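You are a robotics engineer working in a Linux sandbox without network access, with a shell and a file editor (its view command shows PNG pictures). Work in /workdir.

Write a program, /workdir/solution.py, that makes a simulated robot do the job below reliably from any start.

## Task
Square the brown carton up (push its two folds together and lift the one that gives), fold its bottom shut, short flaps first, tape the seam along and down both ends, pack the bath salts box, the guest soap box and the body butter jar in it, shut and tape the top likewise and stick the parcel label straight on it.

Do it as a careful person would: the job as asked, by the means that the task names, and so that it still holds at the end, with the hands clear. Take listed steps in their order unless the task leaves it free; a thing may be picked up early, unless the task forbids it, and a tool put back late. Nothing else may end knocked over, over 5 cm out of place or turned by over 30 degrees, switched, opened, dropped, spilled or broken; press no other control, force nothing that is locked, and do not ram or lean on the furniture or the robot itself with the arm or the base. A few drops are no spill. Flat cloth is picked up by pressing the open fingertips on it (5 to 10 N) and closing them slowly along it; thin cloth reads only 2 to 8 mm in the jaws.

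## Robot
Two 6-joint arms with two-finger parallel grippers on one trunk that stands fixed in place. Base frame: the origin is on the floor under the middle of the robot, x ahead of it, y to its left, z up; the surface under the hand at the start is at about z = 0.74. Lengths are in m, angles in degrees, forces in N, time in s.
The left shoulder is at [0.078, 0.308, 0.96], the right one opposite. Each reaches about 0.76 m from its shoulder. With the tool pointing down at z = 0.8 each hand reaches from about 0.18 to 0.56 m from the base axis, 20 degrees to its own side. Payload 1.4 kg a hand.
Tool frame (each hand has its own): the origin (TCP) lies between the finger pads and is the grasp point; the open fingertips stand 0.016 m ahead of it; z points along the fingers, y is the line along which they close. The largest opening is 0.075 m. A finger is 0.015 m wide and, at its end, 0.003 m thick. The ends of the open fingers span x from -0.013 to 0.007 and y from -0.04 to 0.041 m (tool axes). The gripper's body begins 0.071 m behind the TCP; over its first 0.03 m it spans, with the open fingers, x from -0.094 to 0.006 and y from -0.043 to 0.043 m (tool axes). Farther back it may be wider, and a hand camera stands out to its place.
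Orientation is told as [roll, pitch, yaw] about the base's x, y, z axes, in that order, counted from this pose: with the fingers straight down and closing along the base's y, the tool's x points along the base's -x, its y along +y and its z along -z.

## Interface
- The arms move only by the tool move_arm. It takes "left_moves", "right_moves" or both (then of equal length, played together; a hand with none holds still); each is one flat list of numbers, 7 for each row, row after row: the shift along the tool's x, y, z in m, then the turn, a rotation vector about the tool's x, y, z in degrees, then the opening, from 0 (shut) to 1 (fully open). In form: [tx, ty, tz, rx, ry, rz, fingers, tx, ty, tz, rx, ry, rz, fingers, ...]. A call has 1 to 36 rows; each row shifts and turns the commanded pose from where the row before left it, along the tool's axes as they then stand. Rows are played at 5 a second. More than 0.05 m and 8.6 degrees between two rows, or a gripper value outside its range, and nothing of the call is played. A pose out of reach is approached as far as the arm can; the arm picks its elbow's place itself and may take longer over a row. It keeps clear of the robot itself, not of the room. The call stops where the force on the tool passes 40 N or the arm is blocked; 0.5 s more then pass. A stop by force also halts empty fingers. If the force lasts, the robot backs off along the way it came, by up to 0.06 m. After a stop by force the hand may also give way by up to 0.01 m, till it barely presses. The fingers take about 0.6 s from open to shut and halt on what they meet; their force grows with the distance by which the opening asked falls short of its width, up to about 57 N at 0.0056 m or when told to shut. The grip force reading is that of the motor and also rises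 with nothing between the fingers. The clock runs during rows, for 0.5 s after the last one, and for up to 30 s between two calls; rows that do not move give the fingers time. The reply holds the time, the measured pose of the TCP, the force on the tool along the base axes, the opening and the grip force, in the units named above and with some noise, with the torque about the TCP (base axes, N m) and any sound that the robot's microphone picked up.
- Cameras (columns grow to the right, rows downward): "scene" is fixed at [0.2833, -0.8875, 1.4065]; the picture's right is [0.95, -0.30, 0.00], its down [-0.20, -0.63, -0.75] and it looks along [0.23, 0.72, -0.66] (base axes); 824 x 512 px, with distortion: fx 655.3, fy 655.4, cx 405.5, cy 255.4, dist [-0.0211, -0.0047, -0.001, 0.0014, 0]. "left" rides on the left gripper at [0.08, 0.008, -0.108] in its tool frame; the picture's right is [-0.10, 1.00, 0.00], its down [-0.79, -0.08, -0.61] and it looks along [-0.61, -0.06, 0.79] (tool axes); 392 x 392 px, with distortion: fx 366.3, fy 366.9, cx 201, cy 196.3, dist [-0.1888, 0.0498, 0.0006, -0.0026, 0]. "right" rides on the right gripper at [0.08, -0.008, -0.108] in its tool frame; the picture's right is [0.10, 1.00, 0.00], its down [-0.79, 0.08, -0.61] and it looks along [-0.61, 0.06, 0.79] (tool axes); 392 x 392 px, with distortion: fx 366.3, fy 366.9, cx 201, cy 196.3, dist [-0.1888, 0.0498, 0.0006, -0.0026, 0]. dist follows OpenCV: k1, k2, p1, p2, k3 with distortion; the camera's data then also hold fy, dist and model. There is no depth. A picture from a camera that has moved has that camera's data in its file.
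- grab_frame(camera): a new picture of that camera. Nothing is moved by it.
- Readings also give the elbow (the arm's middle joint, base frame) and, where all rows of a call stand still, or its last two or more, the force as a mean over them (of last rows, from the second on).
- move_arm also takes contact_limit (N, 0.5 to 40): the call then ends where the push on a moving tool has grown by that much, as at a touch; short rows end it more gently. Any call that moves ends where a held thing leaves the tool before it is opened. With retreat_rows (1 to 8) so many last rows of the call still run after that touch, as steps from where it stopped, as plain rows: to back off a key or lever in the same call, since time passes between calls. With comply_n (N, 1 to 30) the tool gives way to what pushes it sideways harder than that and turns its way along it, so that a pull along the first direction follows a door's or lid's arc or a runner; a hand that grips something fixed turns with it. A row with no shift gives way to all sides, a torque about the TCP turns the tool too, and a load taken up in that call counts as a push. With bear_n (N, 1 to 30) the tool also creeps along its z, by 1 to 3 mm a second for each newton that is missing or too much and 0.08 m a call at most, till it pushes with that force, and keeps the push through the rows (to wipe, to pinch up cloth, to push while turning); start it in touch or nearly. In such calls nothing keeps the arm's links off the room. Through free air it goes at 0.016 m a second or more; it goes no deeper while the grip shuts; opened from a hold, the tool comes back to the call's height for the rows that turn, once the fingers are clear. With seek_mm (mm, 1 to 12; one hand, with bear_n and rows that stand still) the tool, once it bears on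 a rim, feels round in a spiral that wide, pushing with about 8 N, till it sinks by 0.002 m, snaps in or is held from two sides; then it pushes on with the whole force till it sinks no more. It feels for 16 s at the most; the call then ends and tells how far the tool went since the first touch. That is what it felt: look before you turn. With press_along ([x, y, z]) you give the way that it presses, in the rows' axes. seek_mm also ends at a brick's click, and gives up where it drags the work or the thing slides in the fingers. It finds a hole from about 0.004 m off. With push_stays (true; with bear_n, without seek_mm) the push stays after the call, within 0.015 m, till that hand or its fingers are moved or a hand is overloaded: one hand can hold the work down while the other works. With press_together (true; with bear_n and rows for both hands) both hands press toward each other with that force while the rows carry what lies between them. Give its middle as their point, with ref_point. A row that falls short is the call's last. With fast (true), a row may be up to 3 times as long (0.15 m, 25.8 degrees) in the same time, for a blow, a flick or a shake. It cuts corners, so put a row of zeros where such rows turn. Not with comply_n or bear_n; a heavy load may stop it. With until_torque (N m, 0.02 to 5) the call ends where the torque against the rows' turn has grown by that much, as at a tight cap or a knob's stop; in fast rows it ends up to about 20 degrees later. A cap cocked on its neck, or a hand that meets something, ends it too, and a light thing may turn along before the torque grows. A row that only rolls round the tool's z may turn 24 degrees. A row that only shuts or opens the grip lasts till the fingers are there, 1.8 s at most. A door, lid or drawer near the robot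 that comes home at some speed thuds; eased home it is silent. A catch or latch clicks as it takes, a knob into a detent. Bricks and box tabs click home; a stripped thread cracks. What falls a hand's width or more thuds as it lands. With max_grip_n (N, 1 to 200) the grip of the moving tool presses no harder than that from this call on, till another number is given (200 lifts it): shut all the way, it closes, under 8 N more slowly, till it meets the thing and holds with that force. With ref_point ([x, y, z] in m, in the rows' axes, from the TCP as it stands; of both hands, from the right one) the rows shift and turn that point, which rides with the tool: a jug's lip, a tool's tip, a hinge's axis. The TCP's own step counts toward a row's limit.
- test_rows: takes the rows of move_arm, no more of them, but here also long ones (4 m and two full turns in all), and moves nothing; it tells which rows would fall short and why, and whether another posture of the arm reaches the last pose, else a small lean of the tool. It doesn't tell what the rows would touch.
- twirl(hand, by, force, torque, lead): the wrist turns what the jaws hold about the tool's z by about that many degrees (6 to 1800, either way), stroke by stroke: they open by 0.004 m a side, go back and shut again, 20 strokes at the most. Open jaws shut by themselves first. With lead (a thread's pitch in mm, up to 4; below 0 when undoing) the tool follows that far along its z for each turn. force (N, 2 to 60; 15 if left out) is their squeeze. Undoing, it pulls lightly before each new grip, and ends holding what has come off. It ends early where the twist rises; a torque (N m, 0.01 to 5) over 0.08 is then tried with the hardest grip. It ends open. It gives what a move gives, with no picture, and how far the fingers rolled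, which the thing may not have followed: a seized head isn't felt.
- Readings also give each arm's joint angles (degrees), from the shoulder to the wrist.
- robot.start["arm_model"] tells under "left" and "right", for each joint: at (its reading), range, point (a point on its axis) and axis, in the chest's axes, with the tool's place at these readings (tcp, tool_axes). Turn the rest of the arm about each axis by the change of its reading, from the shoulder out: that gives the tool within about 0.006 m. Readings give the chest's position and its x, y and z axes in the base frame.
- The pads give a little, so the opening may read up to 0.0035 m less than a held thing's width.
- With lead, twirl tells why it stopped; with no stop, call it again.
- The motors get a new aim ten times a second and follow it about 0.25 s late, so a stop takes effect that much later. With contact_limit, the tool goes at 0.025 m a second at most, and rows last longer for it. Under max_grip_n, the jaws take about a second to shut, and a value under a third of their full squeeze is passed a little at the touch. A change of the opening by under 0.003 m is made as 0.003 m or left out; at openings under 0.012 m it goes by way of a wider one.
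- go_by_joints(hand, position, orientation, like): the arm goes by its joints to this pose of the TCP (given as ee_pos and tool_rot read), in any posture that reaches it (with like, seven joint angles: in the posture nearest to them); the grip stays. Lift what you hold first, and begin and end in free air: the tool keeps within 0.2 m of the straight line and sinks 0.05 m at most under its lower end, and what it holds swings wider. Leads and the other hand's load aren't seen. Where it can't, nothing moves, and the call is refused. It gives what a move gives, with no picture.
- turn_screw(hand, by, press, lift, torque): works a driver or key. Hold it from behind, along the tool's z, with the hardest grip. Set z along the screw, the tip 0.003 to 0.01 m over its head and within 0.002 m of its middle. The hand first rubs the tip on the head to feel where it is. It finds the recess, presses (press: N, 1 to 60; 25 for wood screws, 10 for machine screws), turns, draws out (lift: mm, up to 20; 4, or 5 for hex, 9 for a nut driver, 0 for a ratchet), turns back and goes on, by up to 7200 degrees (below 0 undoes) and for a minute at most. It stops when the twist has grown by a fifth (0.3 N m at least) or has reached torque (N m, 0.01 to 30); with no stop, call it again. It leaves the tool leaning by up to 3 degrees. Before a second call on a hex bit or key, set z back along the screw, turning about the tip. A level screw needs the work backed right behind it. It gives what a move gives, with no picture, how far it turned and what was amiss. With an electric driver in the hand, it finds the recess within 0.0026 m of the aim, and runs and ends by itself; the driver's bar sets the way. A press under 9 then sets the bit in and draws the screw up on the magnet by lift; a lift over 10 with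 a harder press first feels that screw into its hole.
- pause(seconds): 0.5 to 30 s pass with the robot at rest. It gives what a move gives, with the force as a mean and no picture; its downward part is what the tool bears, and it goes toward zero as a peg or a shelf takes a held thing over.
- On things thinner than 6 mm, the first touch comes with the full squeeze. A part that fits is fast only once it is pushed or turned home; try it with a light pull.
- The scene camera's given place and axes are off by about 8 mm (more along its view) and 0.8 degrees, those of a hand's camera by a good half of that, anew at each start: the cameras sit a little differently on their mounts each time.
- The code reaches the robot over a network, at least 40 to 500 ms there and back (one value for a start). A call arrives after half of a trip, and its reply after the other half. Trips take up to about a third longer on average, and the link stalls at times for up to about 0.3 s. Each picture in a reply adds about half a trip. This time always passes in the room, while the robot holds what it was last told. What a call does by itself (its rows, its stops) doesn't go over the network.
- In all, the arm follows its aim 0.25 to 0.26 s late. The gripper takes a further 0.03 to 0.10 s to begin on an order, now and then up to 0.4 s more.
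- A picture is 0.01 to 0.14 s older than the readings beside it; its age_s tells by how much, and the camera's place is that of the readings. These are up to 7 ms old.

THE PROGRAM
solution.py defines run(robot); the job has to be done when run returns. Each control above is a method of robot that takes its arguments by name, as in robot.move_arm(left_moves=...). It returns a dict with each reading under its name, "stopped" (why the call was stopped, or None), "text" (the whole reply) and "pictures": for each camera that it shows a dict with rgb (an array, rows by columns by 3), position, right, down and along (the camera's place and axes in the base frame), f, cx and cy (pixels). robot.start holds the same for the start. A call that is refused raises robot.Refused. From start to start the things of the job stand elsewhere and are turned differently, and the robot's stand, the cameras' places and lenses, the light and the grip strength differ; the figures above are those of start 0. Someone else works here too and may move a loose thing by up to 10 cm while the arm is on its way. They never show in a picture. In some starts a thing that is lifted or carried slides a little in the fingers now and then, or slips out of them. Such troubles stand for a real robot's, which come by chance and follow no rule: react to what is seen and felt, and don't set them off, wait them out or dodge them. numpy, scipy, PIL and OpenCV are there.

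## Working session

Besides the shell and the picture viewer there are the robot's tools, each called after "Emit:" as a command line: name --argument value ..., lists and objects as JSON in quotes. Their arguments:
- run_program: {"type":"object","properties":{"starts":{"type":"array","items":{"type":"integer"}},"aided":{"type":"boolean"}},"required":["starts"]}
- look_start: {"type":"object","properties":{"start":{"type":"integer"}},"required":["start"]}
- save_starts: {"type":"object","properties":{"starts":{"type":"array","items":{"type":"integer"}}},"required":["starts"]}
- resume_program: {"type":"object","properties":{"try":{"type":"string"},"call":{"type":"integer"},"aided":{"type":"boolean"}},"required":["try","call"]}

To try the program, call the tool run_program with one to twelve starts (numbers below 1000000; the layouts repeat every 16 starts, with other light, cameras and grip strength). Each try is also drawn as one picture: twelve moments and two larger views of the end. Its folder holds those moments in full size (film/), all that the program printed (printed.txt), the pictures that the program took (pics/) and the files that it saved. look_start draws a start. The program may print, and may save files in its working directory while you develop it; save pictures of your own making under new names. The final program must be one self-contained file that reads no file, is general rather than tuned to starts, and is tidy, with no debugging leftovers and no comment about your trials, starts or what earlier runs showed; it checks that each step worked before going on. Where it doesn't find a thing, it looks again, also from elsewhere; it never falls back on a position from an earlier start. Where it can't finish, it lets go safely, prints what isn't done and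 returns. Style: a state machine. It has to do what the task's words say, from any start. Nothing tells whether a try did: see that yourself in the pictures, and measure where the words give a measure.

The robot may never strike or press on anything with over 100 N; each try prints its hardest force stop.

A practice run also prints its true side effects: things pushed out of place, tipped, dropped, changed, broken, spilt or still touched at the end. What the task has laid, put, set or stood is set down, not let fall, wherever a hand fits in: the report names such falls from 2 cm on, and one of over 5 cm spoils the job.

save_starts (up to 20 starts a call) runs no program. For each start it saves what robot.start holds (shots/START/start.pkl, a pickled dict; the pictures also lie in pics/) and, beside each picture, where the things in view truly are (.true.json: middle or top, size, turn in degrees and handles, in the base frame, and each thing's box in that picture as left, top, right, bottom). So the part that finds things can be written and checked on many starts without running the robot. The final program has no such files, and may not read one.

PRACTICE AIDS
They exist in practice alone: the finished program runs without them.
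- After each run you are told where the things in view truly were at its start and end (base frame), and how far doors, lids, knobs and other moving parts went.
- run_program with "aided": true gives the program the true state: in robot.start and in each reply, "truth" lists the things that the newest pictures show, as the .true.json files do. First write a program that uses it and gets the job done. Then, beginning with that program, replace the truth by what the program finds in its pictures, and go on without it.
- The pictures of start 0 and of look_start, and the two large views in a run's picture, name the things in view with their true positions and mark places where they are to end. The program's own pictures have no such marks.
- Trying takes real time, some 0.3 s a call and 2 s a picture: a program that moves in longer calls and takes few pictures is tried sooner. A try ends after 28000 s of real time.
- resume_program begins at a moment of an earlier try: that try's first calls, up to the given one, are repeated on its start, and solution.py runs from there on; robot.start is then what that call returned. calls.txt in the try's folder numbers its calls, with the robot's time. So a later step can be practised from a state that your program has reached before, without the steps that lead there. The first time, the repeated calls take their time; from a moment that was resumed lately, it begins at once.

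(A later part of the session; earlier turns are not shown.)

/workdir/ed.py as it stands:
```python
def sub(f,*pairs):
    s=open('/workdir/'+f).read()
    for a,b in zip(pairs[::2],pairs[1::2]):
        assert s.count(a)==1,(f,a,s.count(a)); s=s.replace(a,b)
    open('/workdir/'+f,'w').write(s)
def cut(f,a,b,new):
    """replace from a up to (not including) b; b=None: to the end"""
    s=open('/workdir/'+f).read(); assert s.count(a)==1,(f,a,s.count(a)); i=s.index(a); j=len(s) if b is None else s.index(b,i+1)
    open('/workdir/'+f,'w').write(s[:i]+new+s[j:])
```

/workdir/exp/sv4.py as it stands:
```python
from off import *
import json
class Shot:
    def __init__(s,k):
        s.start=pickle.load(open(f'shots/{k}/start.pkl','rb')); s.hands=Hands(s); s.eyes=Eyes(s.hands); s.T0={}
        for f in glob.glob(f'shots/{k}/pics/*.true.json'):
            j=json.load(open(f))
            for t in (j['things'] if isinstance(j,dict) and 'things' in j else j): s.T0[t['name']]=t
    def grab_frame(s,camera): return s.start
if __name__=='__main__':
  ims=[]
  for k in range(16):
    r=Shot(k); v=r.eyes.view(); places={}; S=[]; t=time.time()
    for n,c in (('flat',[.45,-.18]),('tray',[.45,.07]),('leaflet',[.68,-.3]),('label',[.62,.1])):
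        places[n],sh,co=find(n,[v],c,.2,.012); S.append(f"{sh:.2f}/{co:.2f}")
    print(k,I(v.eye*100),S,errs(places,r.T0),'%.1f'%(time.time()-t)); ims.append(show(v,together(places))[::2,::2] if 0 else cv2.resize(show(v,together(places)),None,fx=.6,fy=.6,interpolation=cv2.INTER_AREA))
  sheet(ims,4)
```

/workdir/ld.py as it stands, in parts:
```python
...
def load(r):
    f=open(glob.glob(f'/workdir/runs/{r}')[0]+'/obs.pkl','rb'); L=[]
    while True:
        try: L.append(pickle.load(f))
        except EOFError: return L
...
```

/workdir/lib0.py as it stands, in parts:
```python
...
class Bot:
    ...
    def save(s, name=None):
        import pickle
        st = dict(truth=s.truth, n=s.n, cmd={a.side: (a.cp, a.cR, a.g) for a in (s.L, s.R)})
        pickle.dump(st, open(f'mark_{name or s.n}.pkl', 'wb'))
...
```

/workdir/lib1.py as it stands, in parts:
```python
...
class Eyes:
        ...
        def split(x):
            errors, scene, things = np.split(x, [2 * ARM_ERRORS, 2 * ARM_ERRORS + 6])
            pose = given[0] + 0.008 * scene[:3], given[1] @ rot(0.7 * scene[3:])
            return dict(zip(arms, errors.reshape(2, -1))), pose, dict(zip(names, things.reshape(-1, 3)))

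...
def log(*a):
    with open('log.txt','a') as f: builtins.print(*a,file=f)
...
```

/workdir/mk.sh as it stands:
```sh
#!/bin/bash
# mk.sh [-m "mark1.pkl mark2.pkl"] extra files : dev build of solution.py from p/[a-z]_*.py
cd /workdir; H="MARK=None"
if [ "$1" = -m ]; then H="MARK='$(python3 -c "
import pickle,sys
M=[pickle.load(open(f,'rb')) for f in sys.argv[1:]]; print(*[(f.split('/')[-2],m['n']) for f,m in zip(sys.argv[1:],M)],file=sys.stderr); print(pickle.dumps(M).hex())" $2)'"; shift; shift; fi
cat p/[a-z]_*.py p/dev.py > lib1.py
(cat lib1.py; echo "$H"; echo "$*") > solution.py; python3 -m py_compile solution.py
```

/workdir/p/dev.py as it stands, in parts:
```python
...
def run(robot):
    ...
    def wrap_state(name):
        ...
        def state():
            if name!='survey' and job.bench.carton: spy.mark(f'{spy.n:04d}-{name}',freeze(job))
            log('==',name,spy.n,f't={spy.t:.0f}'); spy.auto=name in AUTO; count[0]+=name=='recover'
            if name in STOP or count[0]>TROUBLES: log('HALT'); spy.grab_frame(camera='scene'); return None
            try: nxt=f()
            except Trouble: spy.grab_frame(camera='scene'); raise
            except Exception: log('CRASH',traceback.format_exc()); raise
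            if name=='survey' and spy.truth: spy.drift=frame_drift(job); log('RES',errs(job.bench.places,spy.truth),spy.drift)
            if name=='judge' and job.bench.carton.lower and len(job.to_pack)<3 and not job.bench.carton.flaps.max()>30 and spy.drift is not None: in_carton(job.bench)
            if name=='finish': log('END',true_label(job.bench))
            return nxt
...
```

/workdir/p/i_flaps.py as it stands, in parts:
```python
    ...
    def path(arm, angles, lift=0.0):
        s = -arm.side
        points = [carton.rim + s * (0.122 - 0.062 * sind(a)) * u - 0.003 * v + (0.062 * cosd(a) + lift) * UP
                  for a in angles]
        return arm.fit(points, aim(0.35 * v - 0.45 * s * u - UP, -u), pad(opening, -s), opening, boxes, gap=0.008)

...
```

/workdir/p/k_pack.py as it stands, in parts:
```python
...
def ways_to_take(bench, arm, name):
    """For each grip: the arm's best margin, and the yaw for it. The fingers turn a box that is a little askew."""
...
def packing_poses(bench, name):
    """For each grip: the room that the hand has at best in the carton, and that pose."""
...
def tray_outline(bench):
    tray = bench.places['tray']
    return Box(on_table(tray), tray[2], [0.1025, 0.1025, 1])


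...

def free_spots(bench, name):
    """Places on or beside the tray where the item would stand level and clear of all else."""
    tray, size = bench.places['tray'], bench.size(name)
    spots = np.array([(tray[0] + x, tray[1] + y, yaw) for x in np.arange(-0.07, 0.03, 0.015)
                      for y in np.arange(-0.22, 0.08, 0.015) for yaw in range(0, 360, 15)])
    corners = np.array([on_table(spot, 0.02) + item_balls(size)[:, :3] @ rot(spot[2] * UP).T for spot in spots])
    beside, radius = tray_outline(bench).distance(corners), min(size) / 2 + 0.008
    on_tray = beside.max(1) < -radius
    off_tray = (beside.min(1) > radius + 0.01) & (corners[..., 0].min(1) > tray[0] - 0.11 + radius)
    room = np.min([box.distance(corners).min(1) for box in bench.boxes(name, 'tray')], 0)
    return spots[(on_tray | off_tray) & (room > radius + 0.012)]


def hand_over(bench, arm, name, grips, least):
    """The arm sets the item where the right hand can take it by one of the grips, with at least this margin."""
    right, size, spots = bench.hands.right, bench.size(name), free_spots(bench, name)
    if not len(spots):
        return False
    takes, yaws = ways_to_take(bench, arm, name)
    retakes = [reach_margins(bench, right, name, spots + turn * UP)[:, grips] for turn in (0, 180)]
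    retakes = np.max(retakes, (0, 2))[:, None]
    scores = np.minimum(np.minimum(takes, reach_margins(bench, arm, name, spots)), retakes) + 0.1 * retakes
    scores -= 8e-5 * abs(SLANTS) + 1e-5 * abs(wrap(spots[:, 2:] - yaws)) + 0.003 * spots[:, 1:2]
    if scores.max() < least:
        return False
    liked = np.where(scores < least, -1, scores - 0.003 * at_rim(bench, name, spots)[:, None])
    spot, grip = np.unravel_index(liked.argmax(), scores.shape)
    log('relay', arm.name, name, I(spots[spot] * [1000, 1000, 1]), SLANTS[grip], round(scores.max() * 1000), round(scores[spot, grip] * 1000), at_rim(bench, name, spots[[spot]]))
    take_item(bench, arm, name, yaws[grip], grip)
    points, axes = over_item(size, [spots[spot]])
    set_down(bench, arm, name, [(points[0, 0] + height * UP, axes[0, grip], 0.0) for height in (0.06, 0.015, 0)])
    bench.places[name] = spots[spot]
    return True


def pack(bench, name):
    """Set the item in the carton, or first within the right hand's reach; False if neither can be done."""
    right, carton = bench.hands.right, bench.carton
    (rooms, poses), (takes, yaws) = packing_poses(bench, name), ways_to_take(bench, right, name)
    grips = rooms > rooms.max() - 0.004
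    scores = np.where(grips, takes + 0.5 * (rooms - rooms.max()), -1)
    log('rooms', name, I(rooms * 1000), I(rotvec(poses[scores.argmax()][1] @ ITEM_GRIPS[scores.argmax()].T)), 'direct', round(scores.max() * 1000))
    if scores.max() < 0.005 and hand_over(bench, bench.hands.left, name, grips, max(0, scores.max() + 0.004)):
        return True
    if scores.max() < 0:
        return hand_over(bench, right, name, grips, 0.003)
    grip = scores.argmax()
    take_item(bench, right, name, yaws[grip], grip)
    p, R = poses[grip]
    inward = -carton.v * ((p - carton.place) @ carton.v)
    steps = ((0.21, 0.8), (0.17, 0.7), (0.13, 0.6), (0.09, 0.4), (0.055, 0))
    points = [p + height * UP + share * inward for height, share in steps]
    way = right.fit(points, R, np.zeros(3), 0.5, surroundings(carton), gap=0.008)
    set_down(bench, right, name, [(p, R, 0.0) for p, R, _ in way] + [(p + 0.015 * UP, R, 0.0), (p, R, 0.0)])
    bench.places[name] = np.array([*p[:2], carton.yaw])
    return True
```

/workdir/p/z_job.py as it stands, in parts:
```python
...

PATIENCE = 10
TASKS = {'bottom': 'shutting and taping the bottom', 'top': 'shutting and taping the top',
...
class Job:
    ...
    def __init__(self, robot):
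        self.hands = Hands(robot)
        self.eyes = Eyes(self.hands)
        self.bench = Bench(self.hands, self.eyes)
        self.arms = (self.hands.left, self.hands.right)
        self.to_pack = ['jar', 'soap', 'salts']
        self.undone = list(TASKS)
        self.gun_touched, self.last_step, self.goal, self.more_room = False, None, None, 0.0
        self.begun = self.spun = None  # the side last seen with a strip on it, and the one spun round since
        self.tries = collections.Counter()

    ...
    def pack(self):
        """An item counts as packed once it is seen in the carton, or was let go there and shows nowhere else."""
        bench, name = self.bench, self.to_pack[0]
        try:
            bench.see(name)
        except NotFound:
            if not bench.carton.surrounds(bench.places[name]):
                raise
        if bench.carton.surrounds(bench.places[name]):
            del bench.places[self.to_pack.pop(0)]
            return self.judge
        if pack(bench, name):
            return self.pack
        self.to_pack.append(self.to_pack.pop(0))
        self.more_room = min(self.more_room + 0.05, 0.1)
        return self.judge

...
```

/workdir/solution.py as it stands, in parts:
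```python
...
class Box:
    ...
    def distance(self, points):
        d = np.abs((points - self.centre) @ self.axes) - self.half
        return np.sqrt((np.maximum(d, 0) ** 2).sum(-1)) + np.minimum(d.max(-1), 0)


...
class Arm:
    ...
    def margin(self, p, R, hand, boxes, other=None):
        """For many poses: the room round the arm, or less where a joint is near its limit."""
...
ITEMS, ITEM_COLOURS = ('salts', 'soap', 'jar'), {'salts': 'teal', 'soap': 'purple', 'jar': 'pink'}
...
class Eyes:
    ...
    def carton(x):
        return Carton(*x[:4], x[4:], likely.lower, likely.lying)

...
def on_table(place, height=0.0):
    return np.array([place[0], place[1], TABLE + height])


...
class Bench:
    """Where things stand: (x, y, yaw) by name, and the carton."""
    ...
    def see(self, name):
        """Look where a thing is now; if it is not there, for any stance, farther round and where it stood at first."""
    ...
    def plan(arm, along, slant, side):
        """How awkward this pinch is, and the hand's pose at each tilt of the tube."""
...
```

View /workdir/v/c0.png

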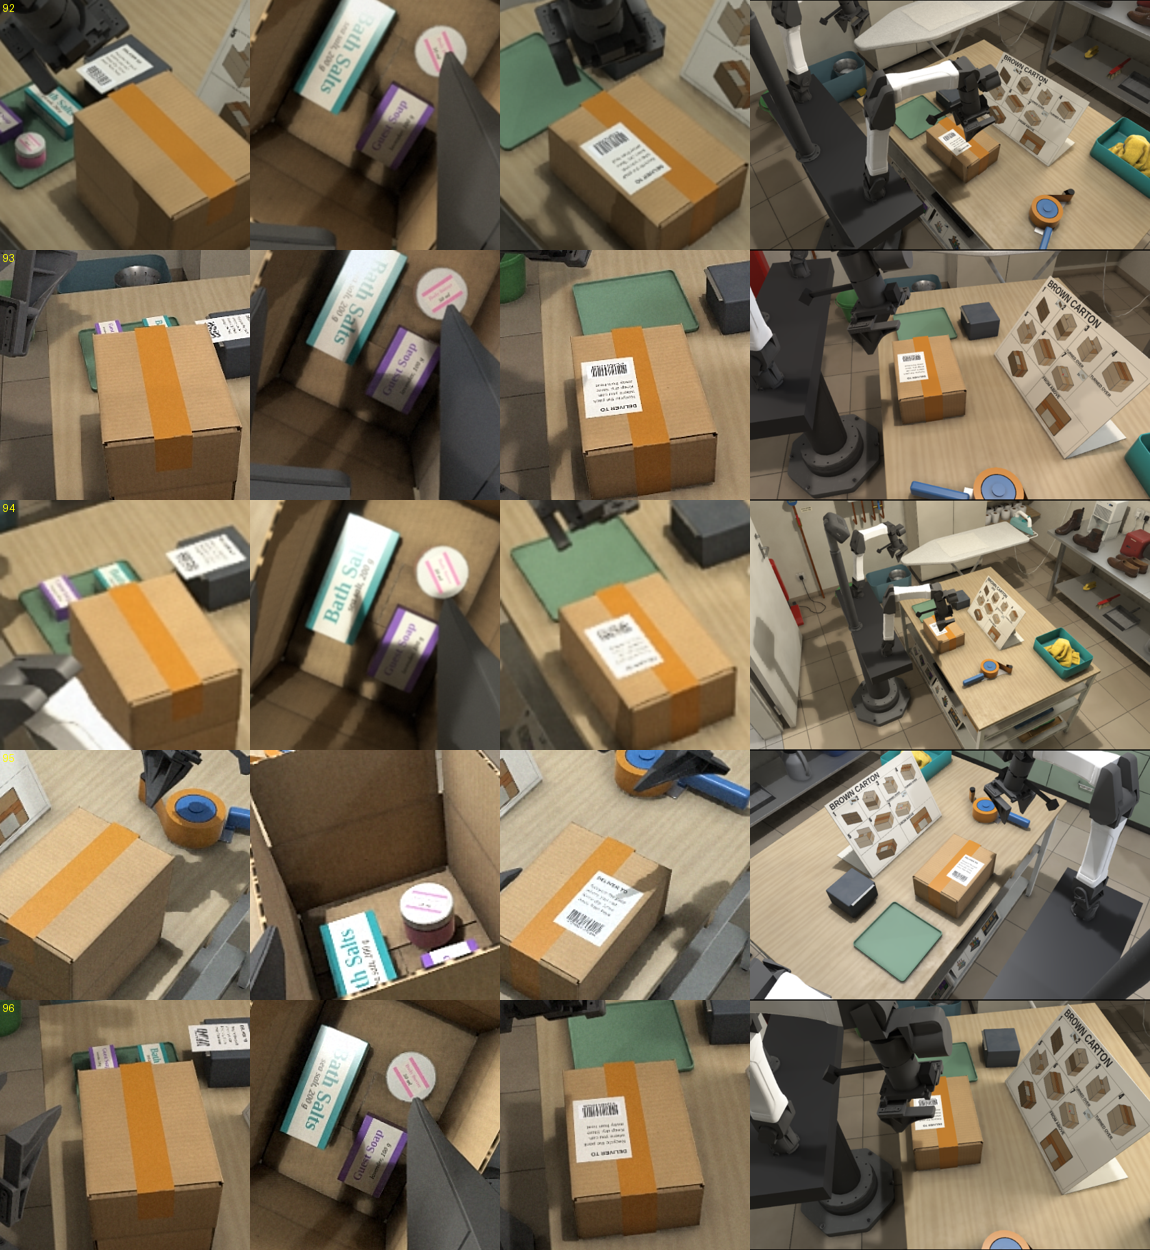

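View /workdir/v/c1.png

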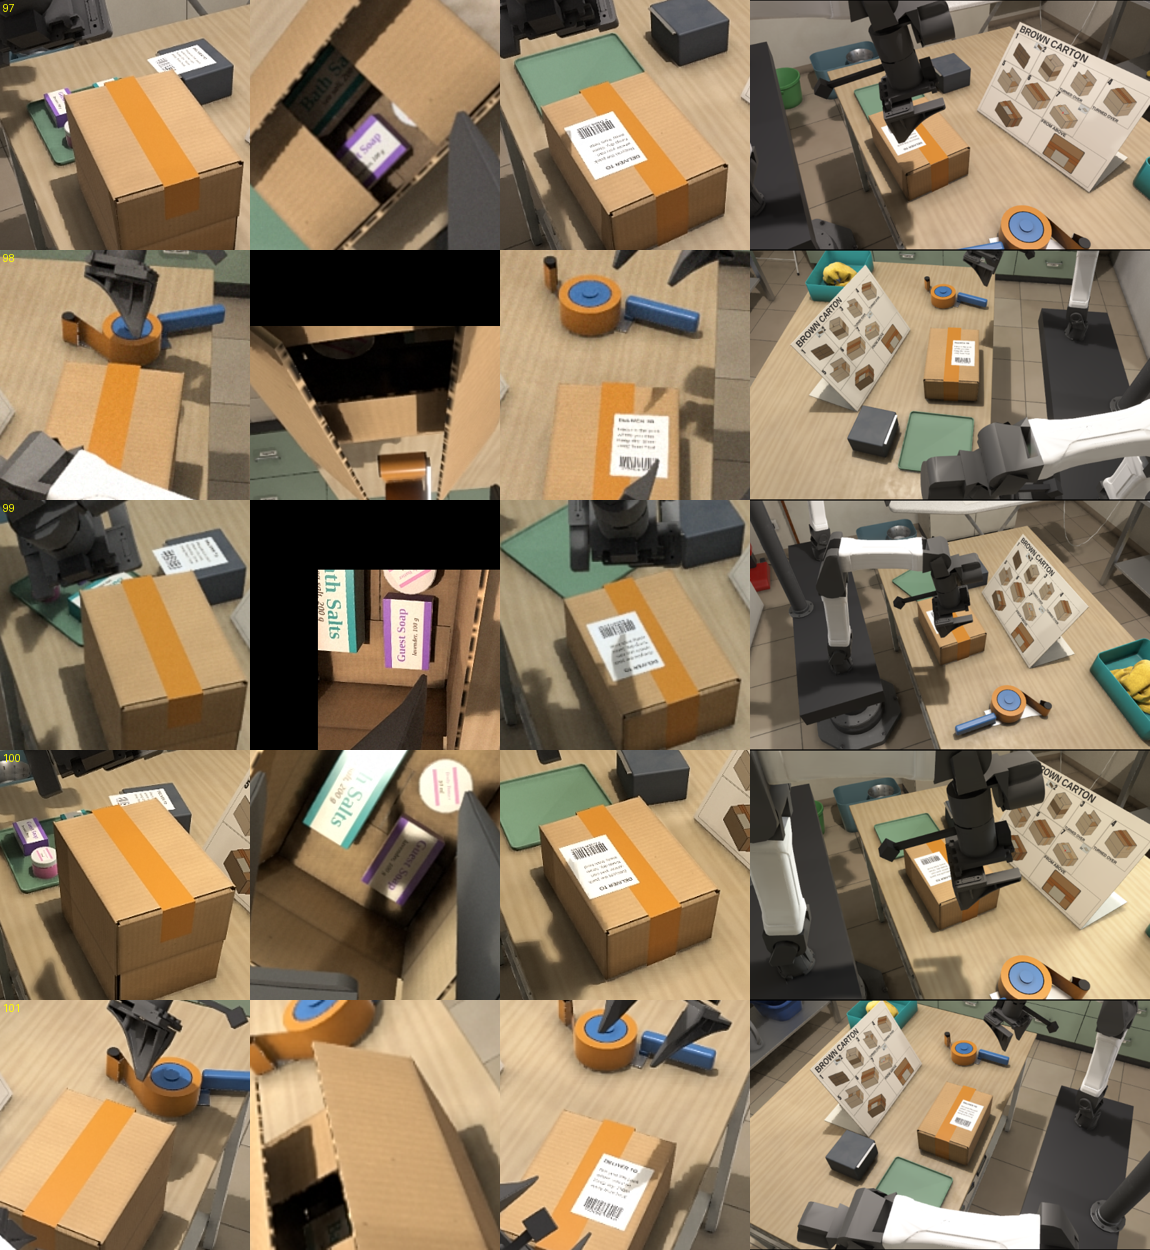

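```bash
cd /workdir && python3 - <<'EOF'
import glob,os,json,numpy as np
from PIL import Image,ImageDraw
rows=[]
for d,y in (('runs/128_start98',-.19),('runs/128_start101',-.19)):
    fs=sorted(glob.glob(d+'/pics/*_right.png'),key=lambda f:int(os.path.basename(f).split('_')[0])); N=int(os.path.basename(fs[-1]).split('_')[0])
    c=[]
    for f in fs:
        j=json.load(open(f[:-4]+'.json')); n=int(os.path.basename(f).split('_')[0]); p=np.array(j['position'])
        if .55*N<n<.75*N and np.hypot(p[0]-.46,p[1]-y)<.13: c.append((n,f))
    c=c[-6:]; ims=[]
    for n,f in c:
        im=Image.open(f).convert('RGB').resize((200,200)); ImageDraw.Draw(im).text((2,2),f'{d[-3:]} {n}',fill='yellow'); ims.append(np.array(im))
    while len(ims)<6: ims.append(ims[0]*0)
    rows.append(np.hstack(ims))
Image.fromarray(np.vstack(rows)).save('v/a.png')
EOF
```

```text
(no output)
```

View /workdir/v/a.png

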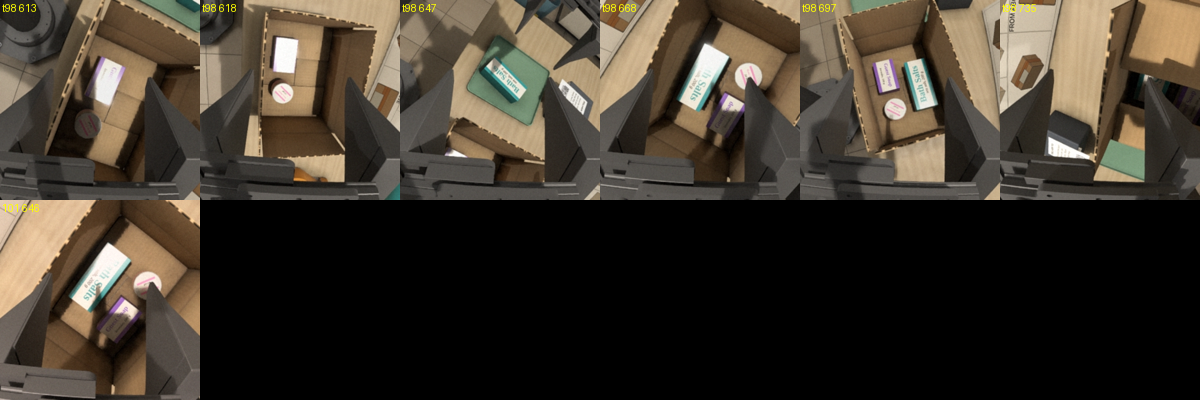

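```bash
cd /workdir && cat exp/plan.py | cut -c1-260
```

```text
"""offline feasibility of the stages on all layouts: plan.py stage[,stage] [layouts]"""
from sv4 import *
import lib1,os
GUN={6:(.448,-.587,-7),9:(.467,-.641,17),13:(.536,-.665,-24),4:(.459,-.489,-1),14:(.541,-.62,0)}
LEAF={0:(725,-257,2),1:(740,-300,10),2:(725,-182,-14),3:(674,-252,0),4:(714,-206,6),5:(726,-240,0),6:(671,-212,-5),7:(636,-242,0),8:(750,-266,-5),9:(708,-350,-14),10:(674,-176,6),11:(730,-215,-10),12:(676,-323,5),13:(755,-390,8),14:(728,-285,0),15:(729,-287,0)
class Fake:
    class Refused(Exception): pass
    def __init__(s,k):
        s.start=pickle.load(open(f'shots/{k}/start.pkl','rb')); s.t=0; s.bad=[]
        s.P={h:[np.array(s.start[h+'_ee_pos']),axes_from_reading(s.start[h+'_tool_rot'])] for h in('left','right')}; s.w={'left':.075,'right':.075}; s.n=0
    def r(s):
        r=dict(s.start,text='',time=s.t,stopped=None)
        for h,(p,R) in s.P.items(): r[h+'_ee_pos']=p; r[h+'_tool_rot']=Rotation.from_matrix(R@DOWN).as_euler('xyz',degrees=True); r[h+'_gripper_width']=s.w[h]
        return r
    def move_arm(s,left_moves=None,right_moves=None,**k):
        s.n+=1; worst={}
        for i in range(int(len(left_moves or right_moves)//7*(.3 if 'contact_limit' in k else 1))):
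            for h,m,sd in(('left',left_moves,1),('right',right_moves,-1)):
                if m: row=np.array(m[7*i:7*i+7]); p,R=s.P[h]; s.P[h]=[p+R@row[:3],R@rot(row[3:6])]; s.w[h]=max(row[6]*.075,getattr(s,'held',.003))
            J={sd:inverse(sd,*s.P[h]) for h,sd in(('left',1),('right',-1))}
            for h,sd in(('left',1),('right',-1)):
                for key,val in ((f'slack{slack(J[sd]).argmin()}',slack(J[sd]).min()-1),('room',1000*clearance(sd,J[sd],hand_balls(s.w[h]/.075,False),s.bench.boxes('carton','gun') if s.bench.homes else []).min()-3)): worst[h[0]+key]=min(worst.get(h[0]+key,0),va
            worst['arms']=min(worst.get('arms',0),1000*clearance(1,J[1],hand_balls(s.w['left']/.075,False),[],arm_balls(-1,J[-1],hand_balls(s.w['right']/.075))).min()+5)
        s.bad+=[f'#{s.n}{k}{v:.0f}' for k,v in worst.items() if v<-.5]; s.t+=len(left_moves or right_moves)/35+0.8; return dict(s.r(),stopped='touch' if 'contact_limit' in k else None)
    def grab_frame(s,camera): return s.r()
    def pause(s,seconds): s.t+=seconds; return s.r()
def setup(k):
    T=Shot(k).T0; rb=Fake(k); job=Job(rb); b=rb.bench=job.bench
    tray=true_place('tray',T) if TN['tray'] in T else np.array([*{0:(.49,.06),8:(.5,.1)}[k],-90.]); g=GUN.get(k,(tray[0]+.04,tray[1]-.66,0))
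    OFF={'salts':(0,.05),'soap':(-.042,-.045),'jar':(.055,-.045)}; b.places={n:true_place(n,T) if TN[n] in T else tray+rot(tray[2]*UP)@[*OFF[n],0] for n in('salts','soap','jar','label')}; b.places.update(tray=tray,leaflet=np.array(LEAF[k])*[.001,.001,1],gun=np
    b.homes=dict(b.places); b.carton=Carton(*true_place('flat',T),skew=FLAT_SKEW,lying=True); return rb,job,b
def look(b): b.eyes.look(b.carton.middle+.05*UP,b.boxes(),(b.hands.right,b.hands.left),distances=(.38,.56))
def up(b,room,flaps,lower=0,skew=90,yaw=-90): b.carton=Carton(*b.work_place(room),yaw,skew,flaps,lower)
def prep(b,name,lower):
    c=b.carton
    if name=='stand_up': b.carton=Carton(*(c.place+.045*c.u)[:2],c.yaw,86,lying=True)
    if name=='lay': up(b,.2,(90,90,90,90))
    if name=='rise': b.carton=Carton(*b.work_place(.2),-90,lower=90,lying=True)
    if name=='crease_short_flaps': up(b,.155,(0,0,0,0),lower,80)
    if name=='trap_short_flaps': up(b,.155,(0,60,0,60),lower)
    if name=='far': up(b,.155,(0,60,0,60),lower)
    if name=='near': up(b,.155,(0,88,50,88),lower)
    if name=='hold_shut': up(b,.155,(50,88,50,88),lower)
    if name in('tape','spins'): up(b,.155,(45,88,45,88) if name=='tape' else (90,)*4,lower)
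    if name=='packing': up(b,max(.18,b.work_place(0)[1]+.23),(0,0,0,0),90)
    if name=='flip': up(b,.2,(90,)*4)
    if name=='dragging': b.carton=Carton(*(b.work_place(.155)+[[.03,.03],[-.05,-.03]][lower]),[-100,-80][lower],84)
    if name=='spreading': up(b,.155,(4,0,4,0),lower)
    if name=='slide': up(b,.13,(0,0,0,0),lower,yaw=-102)
lib1.rise=lambda b:tip_over(b,b.work_place(.155)); lib1.lay=lambda b:tip_over(b,b.work_place(.2))
lib1.Bench.confirm=lambda *a:None; lib1.Bench.confirm_carton=lambda b,*a:b.hands.settle(*a); lib1.Eyes.glance=lambda *a:None; lib1.true_roller=lambda b:''
lib1.find_carton=lambda v,c,*a:(c,0,0); lib1.true_miss=lambda *a:''; lib1.spreading=lambda b:(spread(b,2),spread(b,0)); lib1.dragging=lambda b:drag(b,b.work_place(.155))
lib1.far=fold_far_flap; lib1.near=lambda b:turn_flat(b,0); lib1.slide=lambda b:shift(b,b.work_place(.155))
def tape(b):
    rb=b.hands.robot; rb.held=.022
    while not gun_is_ready(b): move_gun(b,gun_rest(b))
    pick_gun(b,gun_grip(True))
    bring_gun(b); hold_shut(b); lay_strip(b,0); let_go(b); put_gun(b,gun_rest(b)); move_gun(b,b.homes['gun'])
def spins(b): spin(b,b.work_place(.18)); spin(b,b.work_place(.18))
def packing(b):
    rb=b.hands.robot; rb.held=.049
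    for n in ('jar','soap','salts'):
        for i in range(3):
            b.hands.left.idle=b.hands.right.idle=True
            rb.held=b.size(n)[1]
            if not pack(b,n): lib1.log('CANNOT'); break
            if b.carton.surrounds(b.places[n]): del b.places[n]; break
lib1.packing=packing; lib1.flip=lambda b:turn_over(b,b.work_place(.17))
lib1.tape=tape; lib1.spins=spins
if __name__=='__main__':
  for name in sys.argv[1].split(','):
    print(name); name,_,lower=name.partition(':')
    for k in map(int,sys.argv[2:]) if sys.argv[2:] else range(16):
        rb,job,b=setup(k); out=[]; lib1.log=lambda *a:a[0] in('gap','fork','HELD','slant','lean','gunwidth','width','   roller') or out.append(' '.join(map(str,a))); prep(b,name,int(lower or 0)); t=time.time(); look(b); rb.bad=[]; rb.n=0
        try: getattr(lib1,name)(b)
        except Trouble as e: out.append(f'TROUBLE#{rb.n} {e}')
        if rb.bad or out: print(' ',k,*rb.bad,*out,'%.0fs'%(time.time()-t))
```

```bash
cd /workdir && ./mk.sh "TROUBLES=7" && cp final_v1.py solution.py && sed -i "s/for n in ('jar','soap','salts'):/for n in os.environ.get('ORDER','jar soap salts').split():/" exp/plan.py && nproc && (for o in "jar soap salts" "salts soap jar"; do (ORDER="$o" python3 -W ignore exp/plan.py packing:90 | sed -E 's/\(-?[0-9]+(,-?[0-9]+){14}\) \([-0-9,]+\) //g; s/rooms //g; s/at_rim [a-z]+ False//g; s/ +/ /g' > "/tmp/plan_${o// /_}.txt") & done; wait); cut -c1-250 /tmp/plan_jar_soap_salts.txt /tmp/plan_salts_soap_jar.txt
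```

```text
2
packing:90
 0 jar direct 14 at_rim jar True soap direct 9 salts direct -286 relay left salts (450,35,105) -30 13 13 [False] at_rim salts True salts direct 14 5s
 1 jar direct 14 soap direct 9 salts direct -245 relay left salts (450,55,105) 5 14 14 [False] salts direct 14 5s
 2 jar direct 14 soap direct -67 relay left soap (450,60,90) 0 11 11 [False] soap direct 9 salts direct -426 relay left salts (450,75,105) -15 13 13 [False] salts direct 13 6s
 3 jar direct 14 soap direct -143 relay left soap (413,139,210) 0 10 10 [False] soap direct 9 salts direct -174 relay left salts (428,94,165) 0 15 15 [False] salts direct 14 6s
 4 jar direct 14 soap direct -99 relay left soap (385,-10,165) 0 12 12 [False] soap direct 13 salts direct -380 relay left salts (400,-10,180) 0 16 16 [False] salts direct 16 7s
 5 jar direct 14 soap direct -67 relay left soap (450,60,90) 0 11 11 [False] soap direct 9 salts direct -426 relay left salts (450,75,105) -15 13 13 [False] salts direct 13 6s
 6 jar direct 14 soap direct 9 salts direct -54 relay left salts (350,69,105) 0 16 15 [False] salts direct 14 6s
 7 jar direct 14 soap direct 9 salts direct -114 relay left salts (387,51,165) 0 16 16 [False] salts direct 14 5s
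 8 jar direct 14 soap direct -70 relay left soap (460,60,90) 0 11 11 [False] soap direct 9 salts direct -537 relay left salts (445,75,105) 0 11 11 [ True] at_rim salts True salts direct 13 6s
 9 jar direct 14 soap direct 9 salts direct 12 4s
 10 jar direct 14 soap direct -99 relay left soap (385,-10,165) 0 12 12 [False] soap direct 13 salts direct -380 relay left salts (400,-10,180) 0 16 16 [False] salts direct 16 7s
 11 jar direct 4 relay left jar (421,139,210) 0 16 16 [False] jar direct 14 soap direct -169 relay left soap (436,139,225) 0 10 10 [False] soap direct 9 salts direct -145 relay left salts (451,79,105) -10 11 11 [False] salts direct 12 7s
 12 jar direct 14 soap direct 9 salts direct 11 4s
 13 jar direct 14 soap direct 9 salts direct -197 relay left salts (469,-34,105) -35 10 10 [False] salts direct 14 5s
 14 jar direct 14 soap direct 9 salts direct -245 relay left salts (450,55,105) 5 14 14 [False] salts direct 14 5s
 15 jar direct 14 soap direct 9 salts direct -245 relay left salts (450,55,105) 5 14 14 [False] salts direct 14 6s
packing:90
 0 salts direct -286 CANNOT soap direct 9 jar direct 14 3s
 1 salts direct -245 CANNOT soap direct 9 jar direct 14 3s
 2 salts direct -426 CANNOT soap direct -67 relay left soap (435,135,60) 0 10 10 [False] soap direct 9 jar direct 14 4s
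 3 salts direct -174 CANNOT soap direct -143 CANNOT jar direct 14 2s
 4 salts direct -380 relay left salts (400,-10,180) 0 16 16 [False] salts direct 16 soap direct -99 relay left soap (385,-10,165) 0 12 12 [False] soap direct 13 jar direct 14 8s
 5 salts direct -426 CANNOT soap direct -67 relay left soap (435,135,60) 0 10 10 [False] soap direct 9 jar direct 14 3s
 6 salts direct -54 CANNOT soap direct 9 jar direct 14 3s
 7 salts direct -114 relay left salts (387,126,165) -10 9 9 [False] salts direct 9 soap direct 9 jar direct 14 5s
 8 salts direct -537 CANNOT soap direct -70 relay left soap (445,120,225) 0 9 9 [False] soap direct 9 jar direct 14 4s
 9 salts direct 12 soap direct 9 jar direct 14 4s
 10 salts direct -380 relay left salts (400,-10,180) 0 16 16 [False] salts direct 16 soap direct -99 relay left soap (385,-10,165) 0 12 12 [False] soap direct 13 jar direct 14 8s
 11 salts direct -145 CANNOT soap direct -169 relay left soap (481,-41,180) -20 2 2 [False] soap direct 3 jar direct 4 relay left jar (421,139,210) 0 16 16 [False] jar direct 14 5s
 12 salts direct 11 soap direct 9 jar direct 14 4s
 13 salts direct -197 CANNOT soap direct 9 jar direct 14 3s
 14 salts direct -245 CANNOT soap direct 9 jar direct 14 3s
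 15 salts direct -245 CANNOT soap direct 9 jar direct 14 3s
```

```bash
cd /workdir && sed -i "s/if name=='packing': up(b,max(.18,b.work_place(0)\[1\]+.23),(0,0,0,0),90)/if name=='packing': up(b,max(float(os.environ.get('ROOM',.18)),b.work_place(0)[1]+.23),(0,0,0,0),90); lib1.log(cstr(b.carton)[:13])/" exp/plan.py && (for r in 0.23 0.26; do (ROOM=$r ORDER="salts soap jar" python3 -W ignore exp/plan.py packing:90 | sed -E 's/\(-?[0-9]+(,-?[0-9]+){14}\) \([-0-9,]+\) //g; s/rooms //g; s/at_rim [a-z]+ False//g; s/ +/ /g; s/\[False\] //g;s/direct //g' > "/tmp/plan_$r.txt") & done; wait); cut -c1-250 /tmp/plan_0.23.txt /tmp/plan_0.26.txt; cat p/h_square.py | sed -n '/^def tip_over/,$p'
```

```text
packing:90
 0 up(465,-270,- salts -286 CANNOT soap 9 jar 14 3s
 1 up(465,-280,- salts -245 CANNOT soap 9 jar 14 3s
 2 up(465,-230,- salts -426 CANNOT soap -67 relay left soap (435,135,60) 0 10 10 soap 9 jar 14 4s
 3 up(450,-248,- salts -174 relay left salts (413,-56,195) -5 4 4 [ True] salts 9 at_rim salts True soap -143 relay left soap (428,49,210) 0 11 11 soap 9 jar 14 7s
 4 up(450,-230,- salts -380 relay left salts (400,-10,180) 0 16 16 salts 16 soap -99 relay left soap (385,-10,165) 0 12 12 soap 13 jar 14 10s
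 5 up(465,-230,- salts -426 CANNOT soap -67 relay left soap (435,135,60) 0 10 10 soap 9 jar 14 4s
 6 up(450,-241,- salts -54 CANNOT soap 9 jar 14 4s
 7 up(450,-252,- salts -114 relay left salts (387,126,165) -10 9 9 salts 9 soap 9 jar 14 5s
 8 up(475,-230,- salts -537 CANNOT soap -70 relay left soap (445,120,225) 0 9 9 soap 9 jar 14 4s
 9 up(450,-330,- salts 12 soap 9 jar 14 4s
 10 up(450,-230,- salts -380 relay left salts (400,-10,180) 0 16 16 salts 16 soap -99 relay left soap (385,-10,165) 0 12 12 soap 13 jar 14 9s
 11 up(466,-238,- salts -145 CANNOT soap -169 relay left soap (481,-41,180) -20 9 9 soap 11 jar 4 relay left jar (421,139,210) 0 16 16 jar 14 7s
 12 up(450,-330,- salts 11 soap 9 jar 14 5s
 13 up(484,-344,- salts -197 CANNOT soap 9 jar 14 4s
 14 up(465,-280,- salts -245 CANNOT soap 9 jar 14 3s
 15 up(465,-280,- salts -245 CANNOT soap 9 jar 14 3s
packing:90
 0 up(465,-300,- salts -286 relay left salts (465,-100,180) -30 9 9 at_rim salts True salts 14 soap 9 jar 14 at_rim jar True 6s
 1 up(465,-310,- salts -245 relay left salts (450,-110,180) -30 8 8 salts 14 soap 9 jar 14 6s
 2 up(465,-260,- salts -426 relay left salts (450,-60,180) -25 11 11 salts 15 soap -67 relay left soap (435,135,60) 0 10 10 soap 9 jar 14 7s
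 3 up(450,-278,- salts -174 relay left salts (413,-71,210) -10 15 15 salts 16 soap -143 relay left soap (398,-71,210) 0 13 13 soap 13 jar 14 8s
 4 up(450,-230,- salts -380 relay left salts (400,-10,180) 0 16 16 salts 16 soap -99 relay left soap (385,-10,165) 0 12 12 soap 13 jar 14 9s
 5 up(465,-260,- salts -426 relay left salts (450,-60,180) -25 11 11 salts 15 soap -67 relay left soap (435,135,60) 0 10 10 soap 9 jar 14 7s
 6 up(450,-271,- salts -54 relay left salts (350,-66,195) 0 16 16 salts 16 soap 9 jar 14 7s
 7 up(450,-282,- salts -114 relay left salts (372,-69,195) 0 17 17 salts 16 soap 9 jar 14 6s
 8 up(475,-260,- salts -537 CANNOT soap -70 relay left soap (445,120,225) 0 9 9 soap 9 jar 14 4s
 9 up(450,-360,- salts 12 soap 9 jar 14 4s
 10 up(450,-230,- salts -380 relay left salts (400,-10,180) 0 16 16 salts 16 soap -99 relay left soap (385,-10,165) 0 12 12 soap 13 jar 14 9s
 11 up(466,-268,- salts -145 relay left salts (451,-56,180) -15 9 9 salts 14 soap -169 relay left soap (451,64,195) 0 11 11 soap 9 jar 12 8s
 12 up(450,-360,- salts 11 soap 9 jar 14 5s
 13 up(484,-374,- salts -197 relay right salts (469,-169,195) -35 9 9 salts 16 soap 9 jar 14 7s
 14 up(465,-310,- salts -245 relay left salts (450,-110,180) -30 8 8 salts 14 soap 9 jar 14 6s
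 15 up(465,-310,- salts -245 relay left salts (450,-110,180) -30 8 8 salts 14 soap 9 jar 14 6s
```

```bash
cd /workdir && rm -rf p_v1 && cp -r p p_v1 && cat > /tmp/e.py <<'EOF'
from ed import *
sub('p/k_pack.py',
'''def free_spots(bench, name):
    """Places on or beside the tray where the item would stand level and clear of all else."""
    tray, size = bench.places['tray'], bench.size(name)
    spots = np.array([(tray[0] + x, tray[1] + y, yaw) for x in np.arange(-0.07, 0.03, 0.015)
                      for y in np.arange(-0.22, 0.08, 0.015) for yaw in range(0, 360, 15)])
''',
'''def free_spots(bench, name, aside):
    """Places on or beside the tray, or aside beyond the carton, where the item would stand level and clear."""
    tray, size = bench.places['tray'], bench.size(name)
    ys = bench.carton.place[1] - np.arange(0.19, 0.25, 0.015) if aside else tray[1] + np.arange(-0.22, 0.08, 0.015)
    spots = np.array(list(itertools.product(tray[0] + np.arange(-0.07, 0.03, 0.015), ys, range(0, 360, 15))))
''',
'''def hand_over(bench, arm, name, grips, least):
    """The arm sets the item where the right hand can take it by one of the grips, with at least this margin."""
    right, size, spots = bench.hands.right, bench.size(name), free_spots(bench, name)
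    if not len(spots):
        return False
    takes, yaws = ways_to_take(bench, arm, name)
''',
'''def suitable(rooms):
    return rooms > rooms.max() - 0.004


def hand_over(bench, arm, name, least, aside=False):
    """The arm sets the item where the right hand can take it for packing, with at least this margin."""
    right, size, spots = bench.hands.right, bench.size(name), free_spots(bench, name, aside)
    if not len(spots):
        return False
    grips, (takes, yaws) = suitable(packing_poses(bench, name)[0]), ways_to_take(bench, arm, name)
''',
'''    grips = rooms > rooms.max() - 0.004
    scores = np.where(grips, takes''','''    scores = np.where(suitable(rooms), takes''',
"hand_over(bench, bench.hands.left, name, grips, max(0, scores.max() + 0.004))","hand_over(bench, bench.hands.left, name, max(0, scores.max() + 0.004))",
"hand_over(bench, right, name, grips, 0.003)","hand_over(bench, right, name, 0.003)",
'''def pack(bench, name):
''','''def set_aside(bench, name):
    """Take an item off the tray, to make room there for handing over another."""
    if tray_outline(bench).distance(on_table(bench.places[name])) > 0:
        return False
    bench.see(name)
    return hand_over(bench, bench.hands.right, name, 0, aside=True)


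def pack(bench, name):
''')
sub('p/z_job.py',
"self.to_pack = ['jar', 'soap', 'salts']","self.to_pack = list(ITEMS)",
"PATIENCE = 10","PATIENCE = 12",
'''        if pack(bench, name):
            return self.pack
        self.to_pack.append(self.to_pack.pop(0))
        self.more_room = min(self.more_room + 0.05, 0.1)
''','''        if pack(bench, name) or any(set_aside(bench, later) for later in reversed(self.to_pack[1:])):
            return self.pack
        self.to_pack.append(self.to_pack.pop(0))
        self.more_room = min(self.more_room + 0.05 * (len(self.to_pack) == 1), 0.1)
''')
sub('exp/plan.py',
'''        for i in range(3):
''','''        for i in range(5):
''',
'''            if not pack(b,n): lib1.log('CANNOT'); break
''','''            if not pack(b,n) and not any(set_aside(b,m) for m in ITEMS[:ITEMS.index(n):-1]): lib1.log('CANNOT'); break
''',
"lib1.Bench.confirm=lambda *a:None;","lib1.Bench.confirm=lib1.Bench.see=lambda *a:None; lib1.check_grip=lambda *a:None;")
EOF
PYTHONPATH=. python3 /tmp/e.py && ./mk.sh "TROUBLES=7" && cp final_v1.py solution.py && cat > pk.sh <<'EOF'
#!/bin/bash
cd /workdir; i=0; for ks in "0 1 2 3 4 5 6 7" "8 9 10 11 12 13 14 15"; do i=$((i+1)); (ORDER="salts soap jar" python3 -W ignore exp/plan.py packing:90 $ks | sed -E 's/\(-?[0-9]+(,-?[0-9]+){14}\) \([-0-9,]+\) //g; s/rooms //g; s/at_rim [a-z]+ False//g; s/ +/ /g; s/\[False\] //g;s/direct //g;s/relay //g' > /tmp/plan_$i.txt) & done; wait; cat /tmp/plan_1.txt /tmp/plan_2.txt | grep -v packing | cut -c1-300
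EOF
chmod +x pk.sh; ./pk.sh
```

```text
 0 up(465,-230,- salts -286 right jar (420,-465,150) -5 18 18 at_rim jar True salts -286 right soap (510,-450,270) -25 11 11 salts -286 left salts (450,35,105) -30 13 13 at_rim salts True salts 14 soap 13 jar 16 14s
 1 up(465,-230,- salts -245 right jar (420,-465,150) 0 19 19 salts -245 right soap (510,-450,270) -25 11 11 salts -245 left salts (450,55,105) 5 14 14 salts 14 soap 13 jar 16 14s
 2 up(465,-230,- salts -426 right jar (420,-465,135) 0 19 19 salts -426 right soap (510,-450,255) -35 10 10 salts -426 left salts (450,75,105) -15 13 13 salts 13 soap 13 jar 16 13s
 3 up(450,-230,- salts -174 right jar (383,-450,45) 10 16 16 salts -174 left salts (413,79,120) 0 15 15 salts 14 soap -143 left soap (428,49,210) 0 11 11 soap 9 jar 16 12s
 4 up(450,-230,- salts -380 left salts (400,-10,180) 0 16 16 salts 16 soap -99 left soap (385,-10,165) 0 12 12 soap 13 jar 14 8s
 5 up(465,-230,- salts -426 right jar (420,-465,135) 0 19 19 salts -426 right soap (510,-450,255) -35 10 10 salts -426 left salts (450,75,105) -15 13 13 salts 13 soap 13 jar 16 12s
 6 up(450,-230,- salts -54 right jar (320,-465,255) 0 19 19 salts -54 left salts (365,39,195) 0 14 14 salts 14 soap 9 jar 16 11s
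 7 up(450,-230,- salts -114 left salts (387,126,165) -10 9 9 salts 9 soap 9 jar 14 5s
 8 up(475,-230,- salts -537 right jar (430,-465,135) 0 19 19 salts -537 right soap (520,-450,255) -35 8 8 salts -537 left salts (445,75,105) 0 11 11 [ True] at_rim salts True salts 13 soap 13 jar 16 13s
 9 up(450,-280,- salts 12 soap 9 jar 14 5s
 10 up(450,-230,- salts -380 left salts (400,-10,180) 0 16 16 salts 16 soap -99 left soap (385,-10,165) 0 12 12 soap 13 jar 14 9s
 11 up(466,-230,- salts -145 right jar (421,-465,225) -30 16 16 salts -145 left salts (451,79,105) -10 11 11 salts 12 soap -169 left soap (451,64,195) 0 11 11 soap 9 jar 16 12s
 12 up(450,-280,- salts 11 soap 9 jar 14 5s
 13 up(484,-294,- salts -197 right jar (439,-529,165) 0 19 19 salts -197 right soap (529,-529,225) -15 11 11 salts -197 left salts (469,-34,105) -35 10 10 salts 14 soap 13 jar 16 12s
 14 up(465,-230,- salts -245 right jar (420,-465,150) 0 19 19 salts -245 right soap (510,-450,270) -25 11 11 salts -245 left salts (450,55,105) 5 14 14 salts 14 soap 13 jar 16 12s
 15 up(465,-230,- salts -245 right jar (420,-465,150) 0 19 19 salts -245 right soap (510,-450,270) -25 11 11 salts -245 left salts (450,55,105) 5 14 14 salts 14 soap 13 jar 16 13s
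```

```bash
cd /workdir && sed -i "s/    if name=='judge' and job.bench.carton.lower and len(job.to_pack)<3/    if name=='judge' and job.bench.carton.lower and len(job.to_pack)<3/" p/dev.py && ./mk.sh "TROUBLES=7; STOP=()" && tail -2 solution.py | cut -c1-100
```

```text
MARK=None
TROUBLES=7; STOP=()
```

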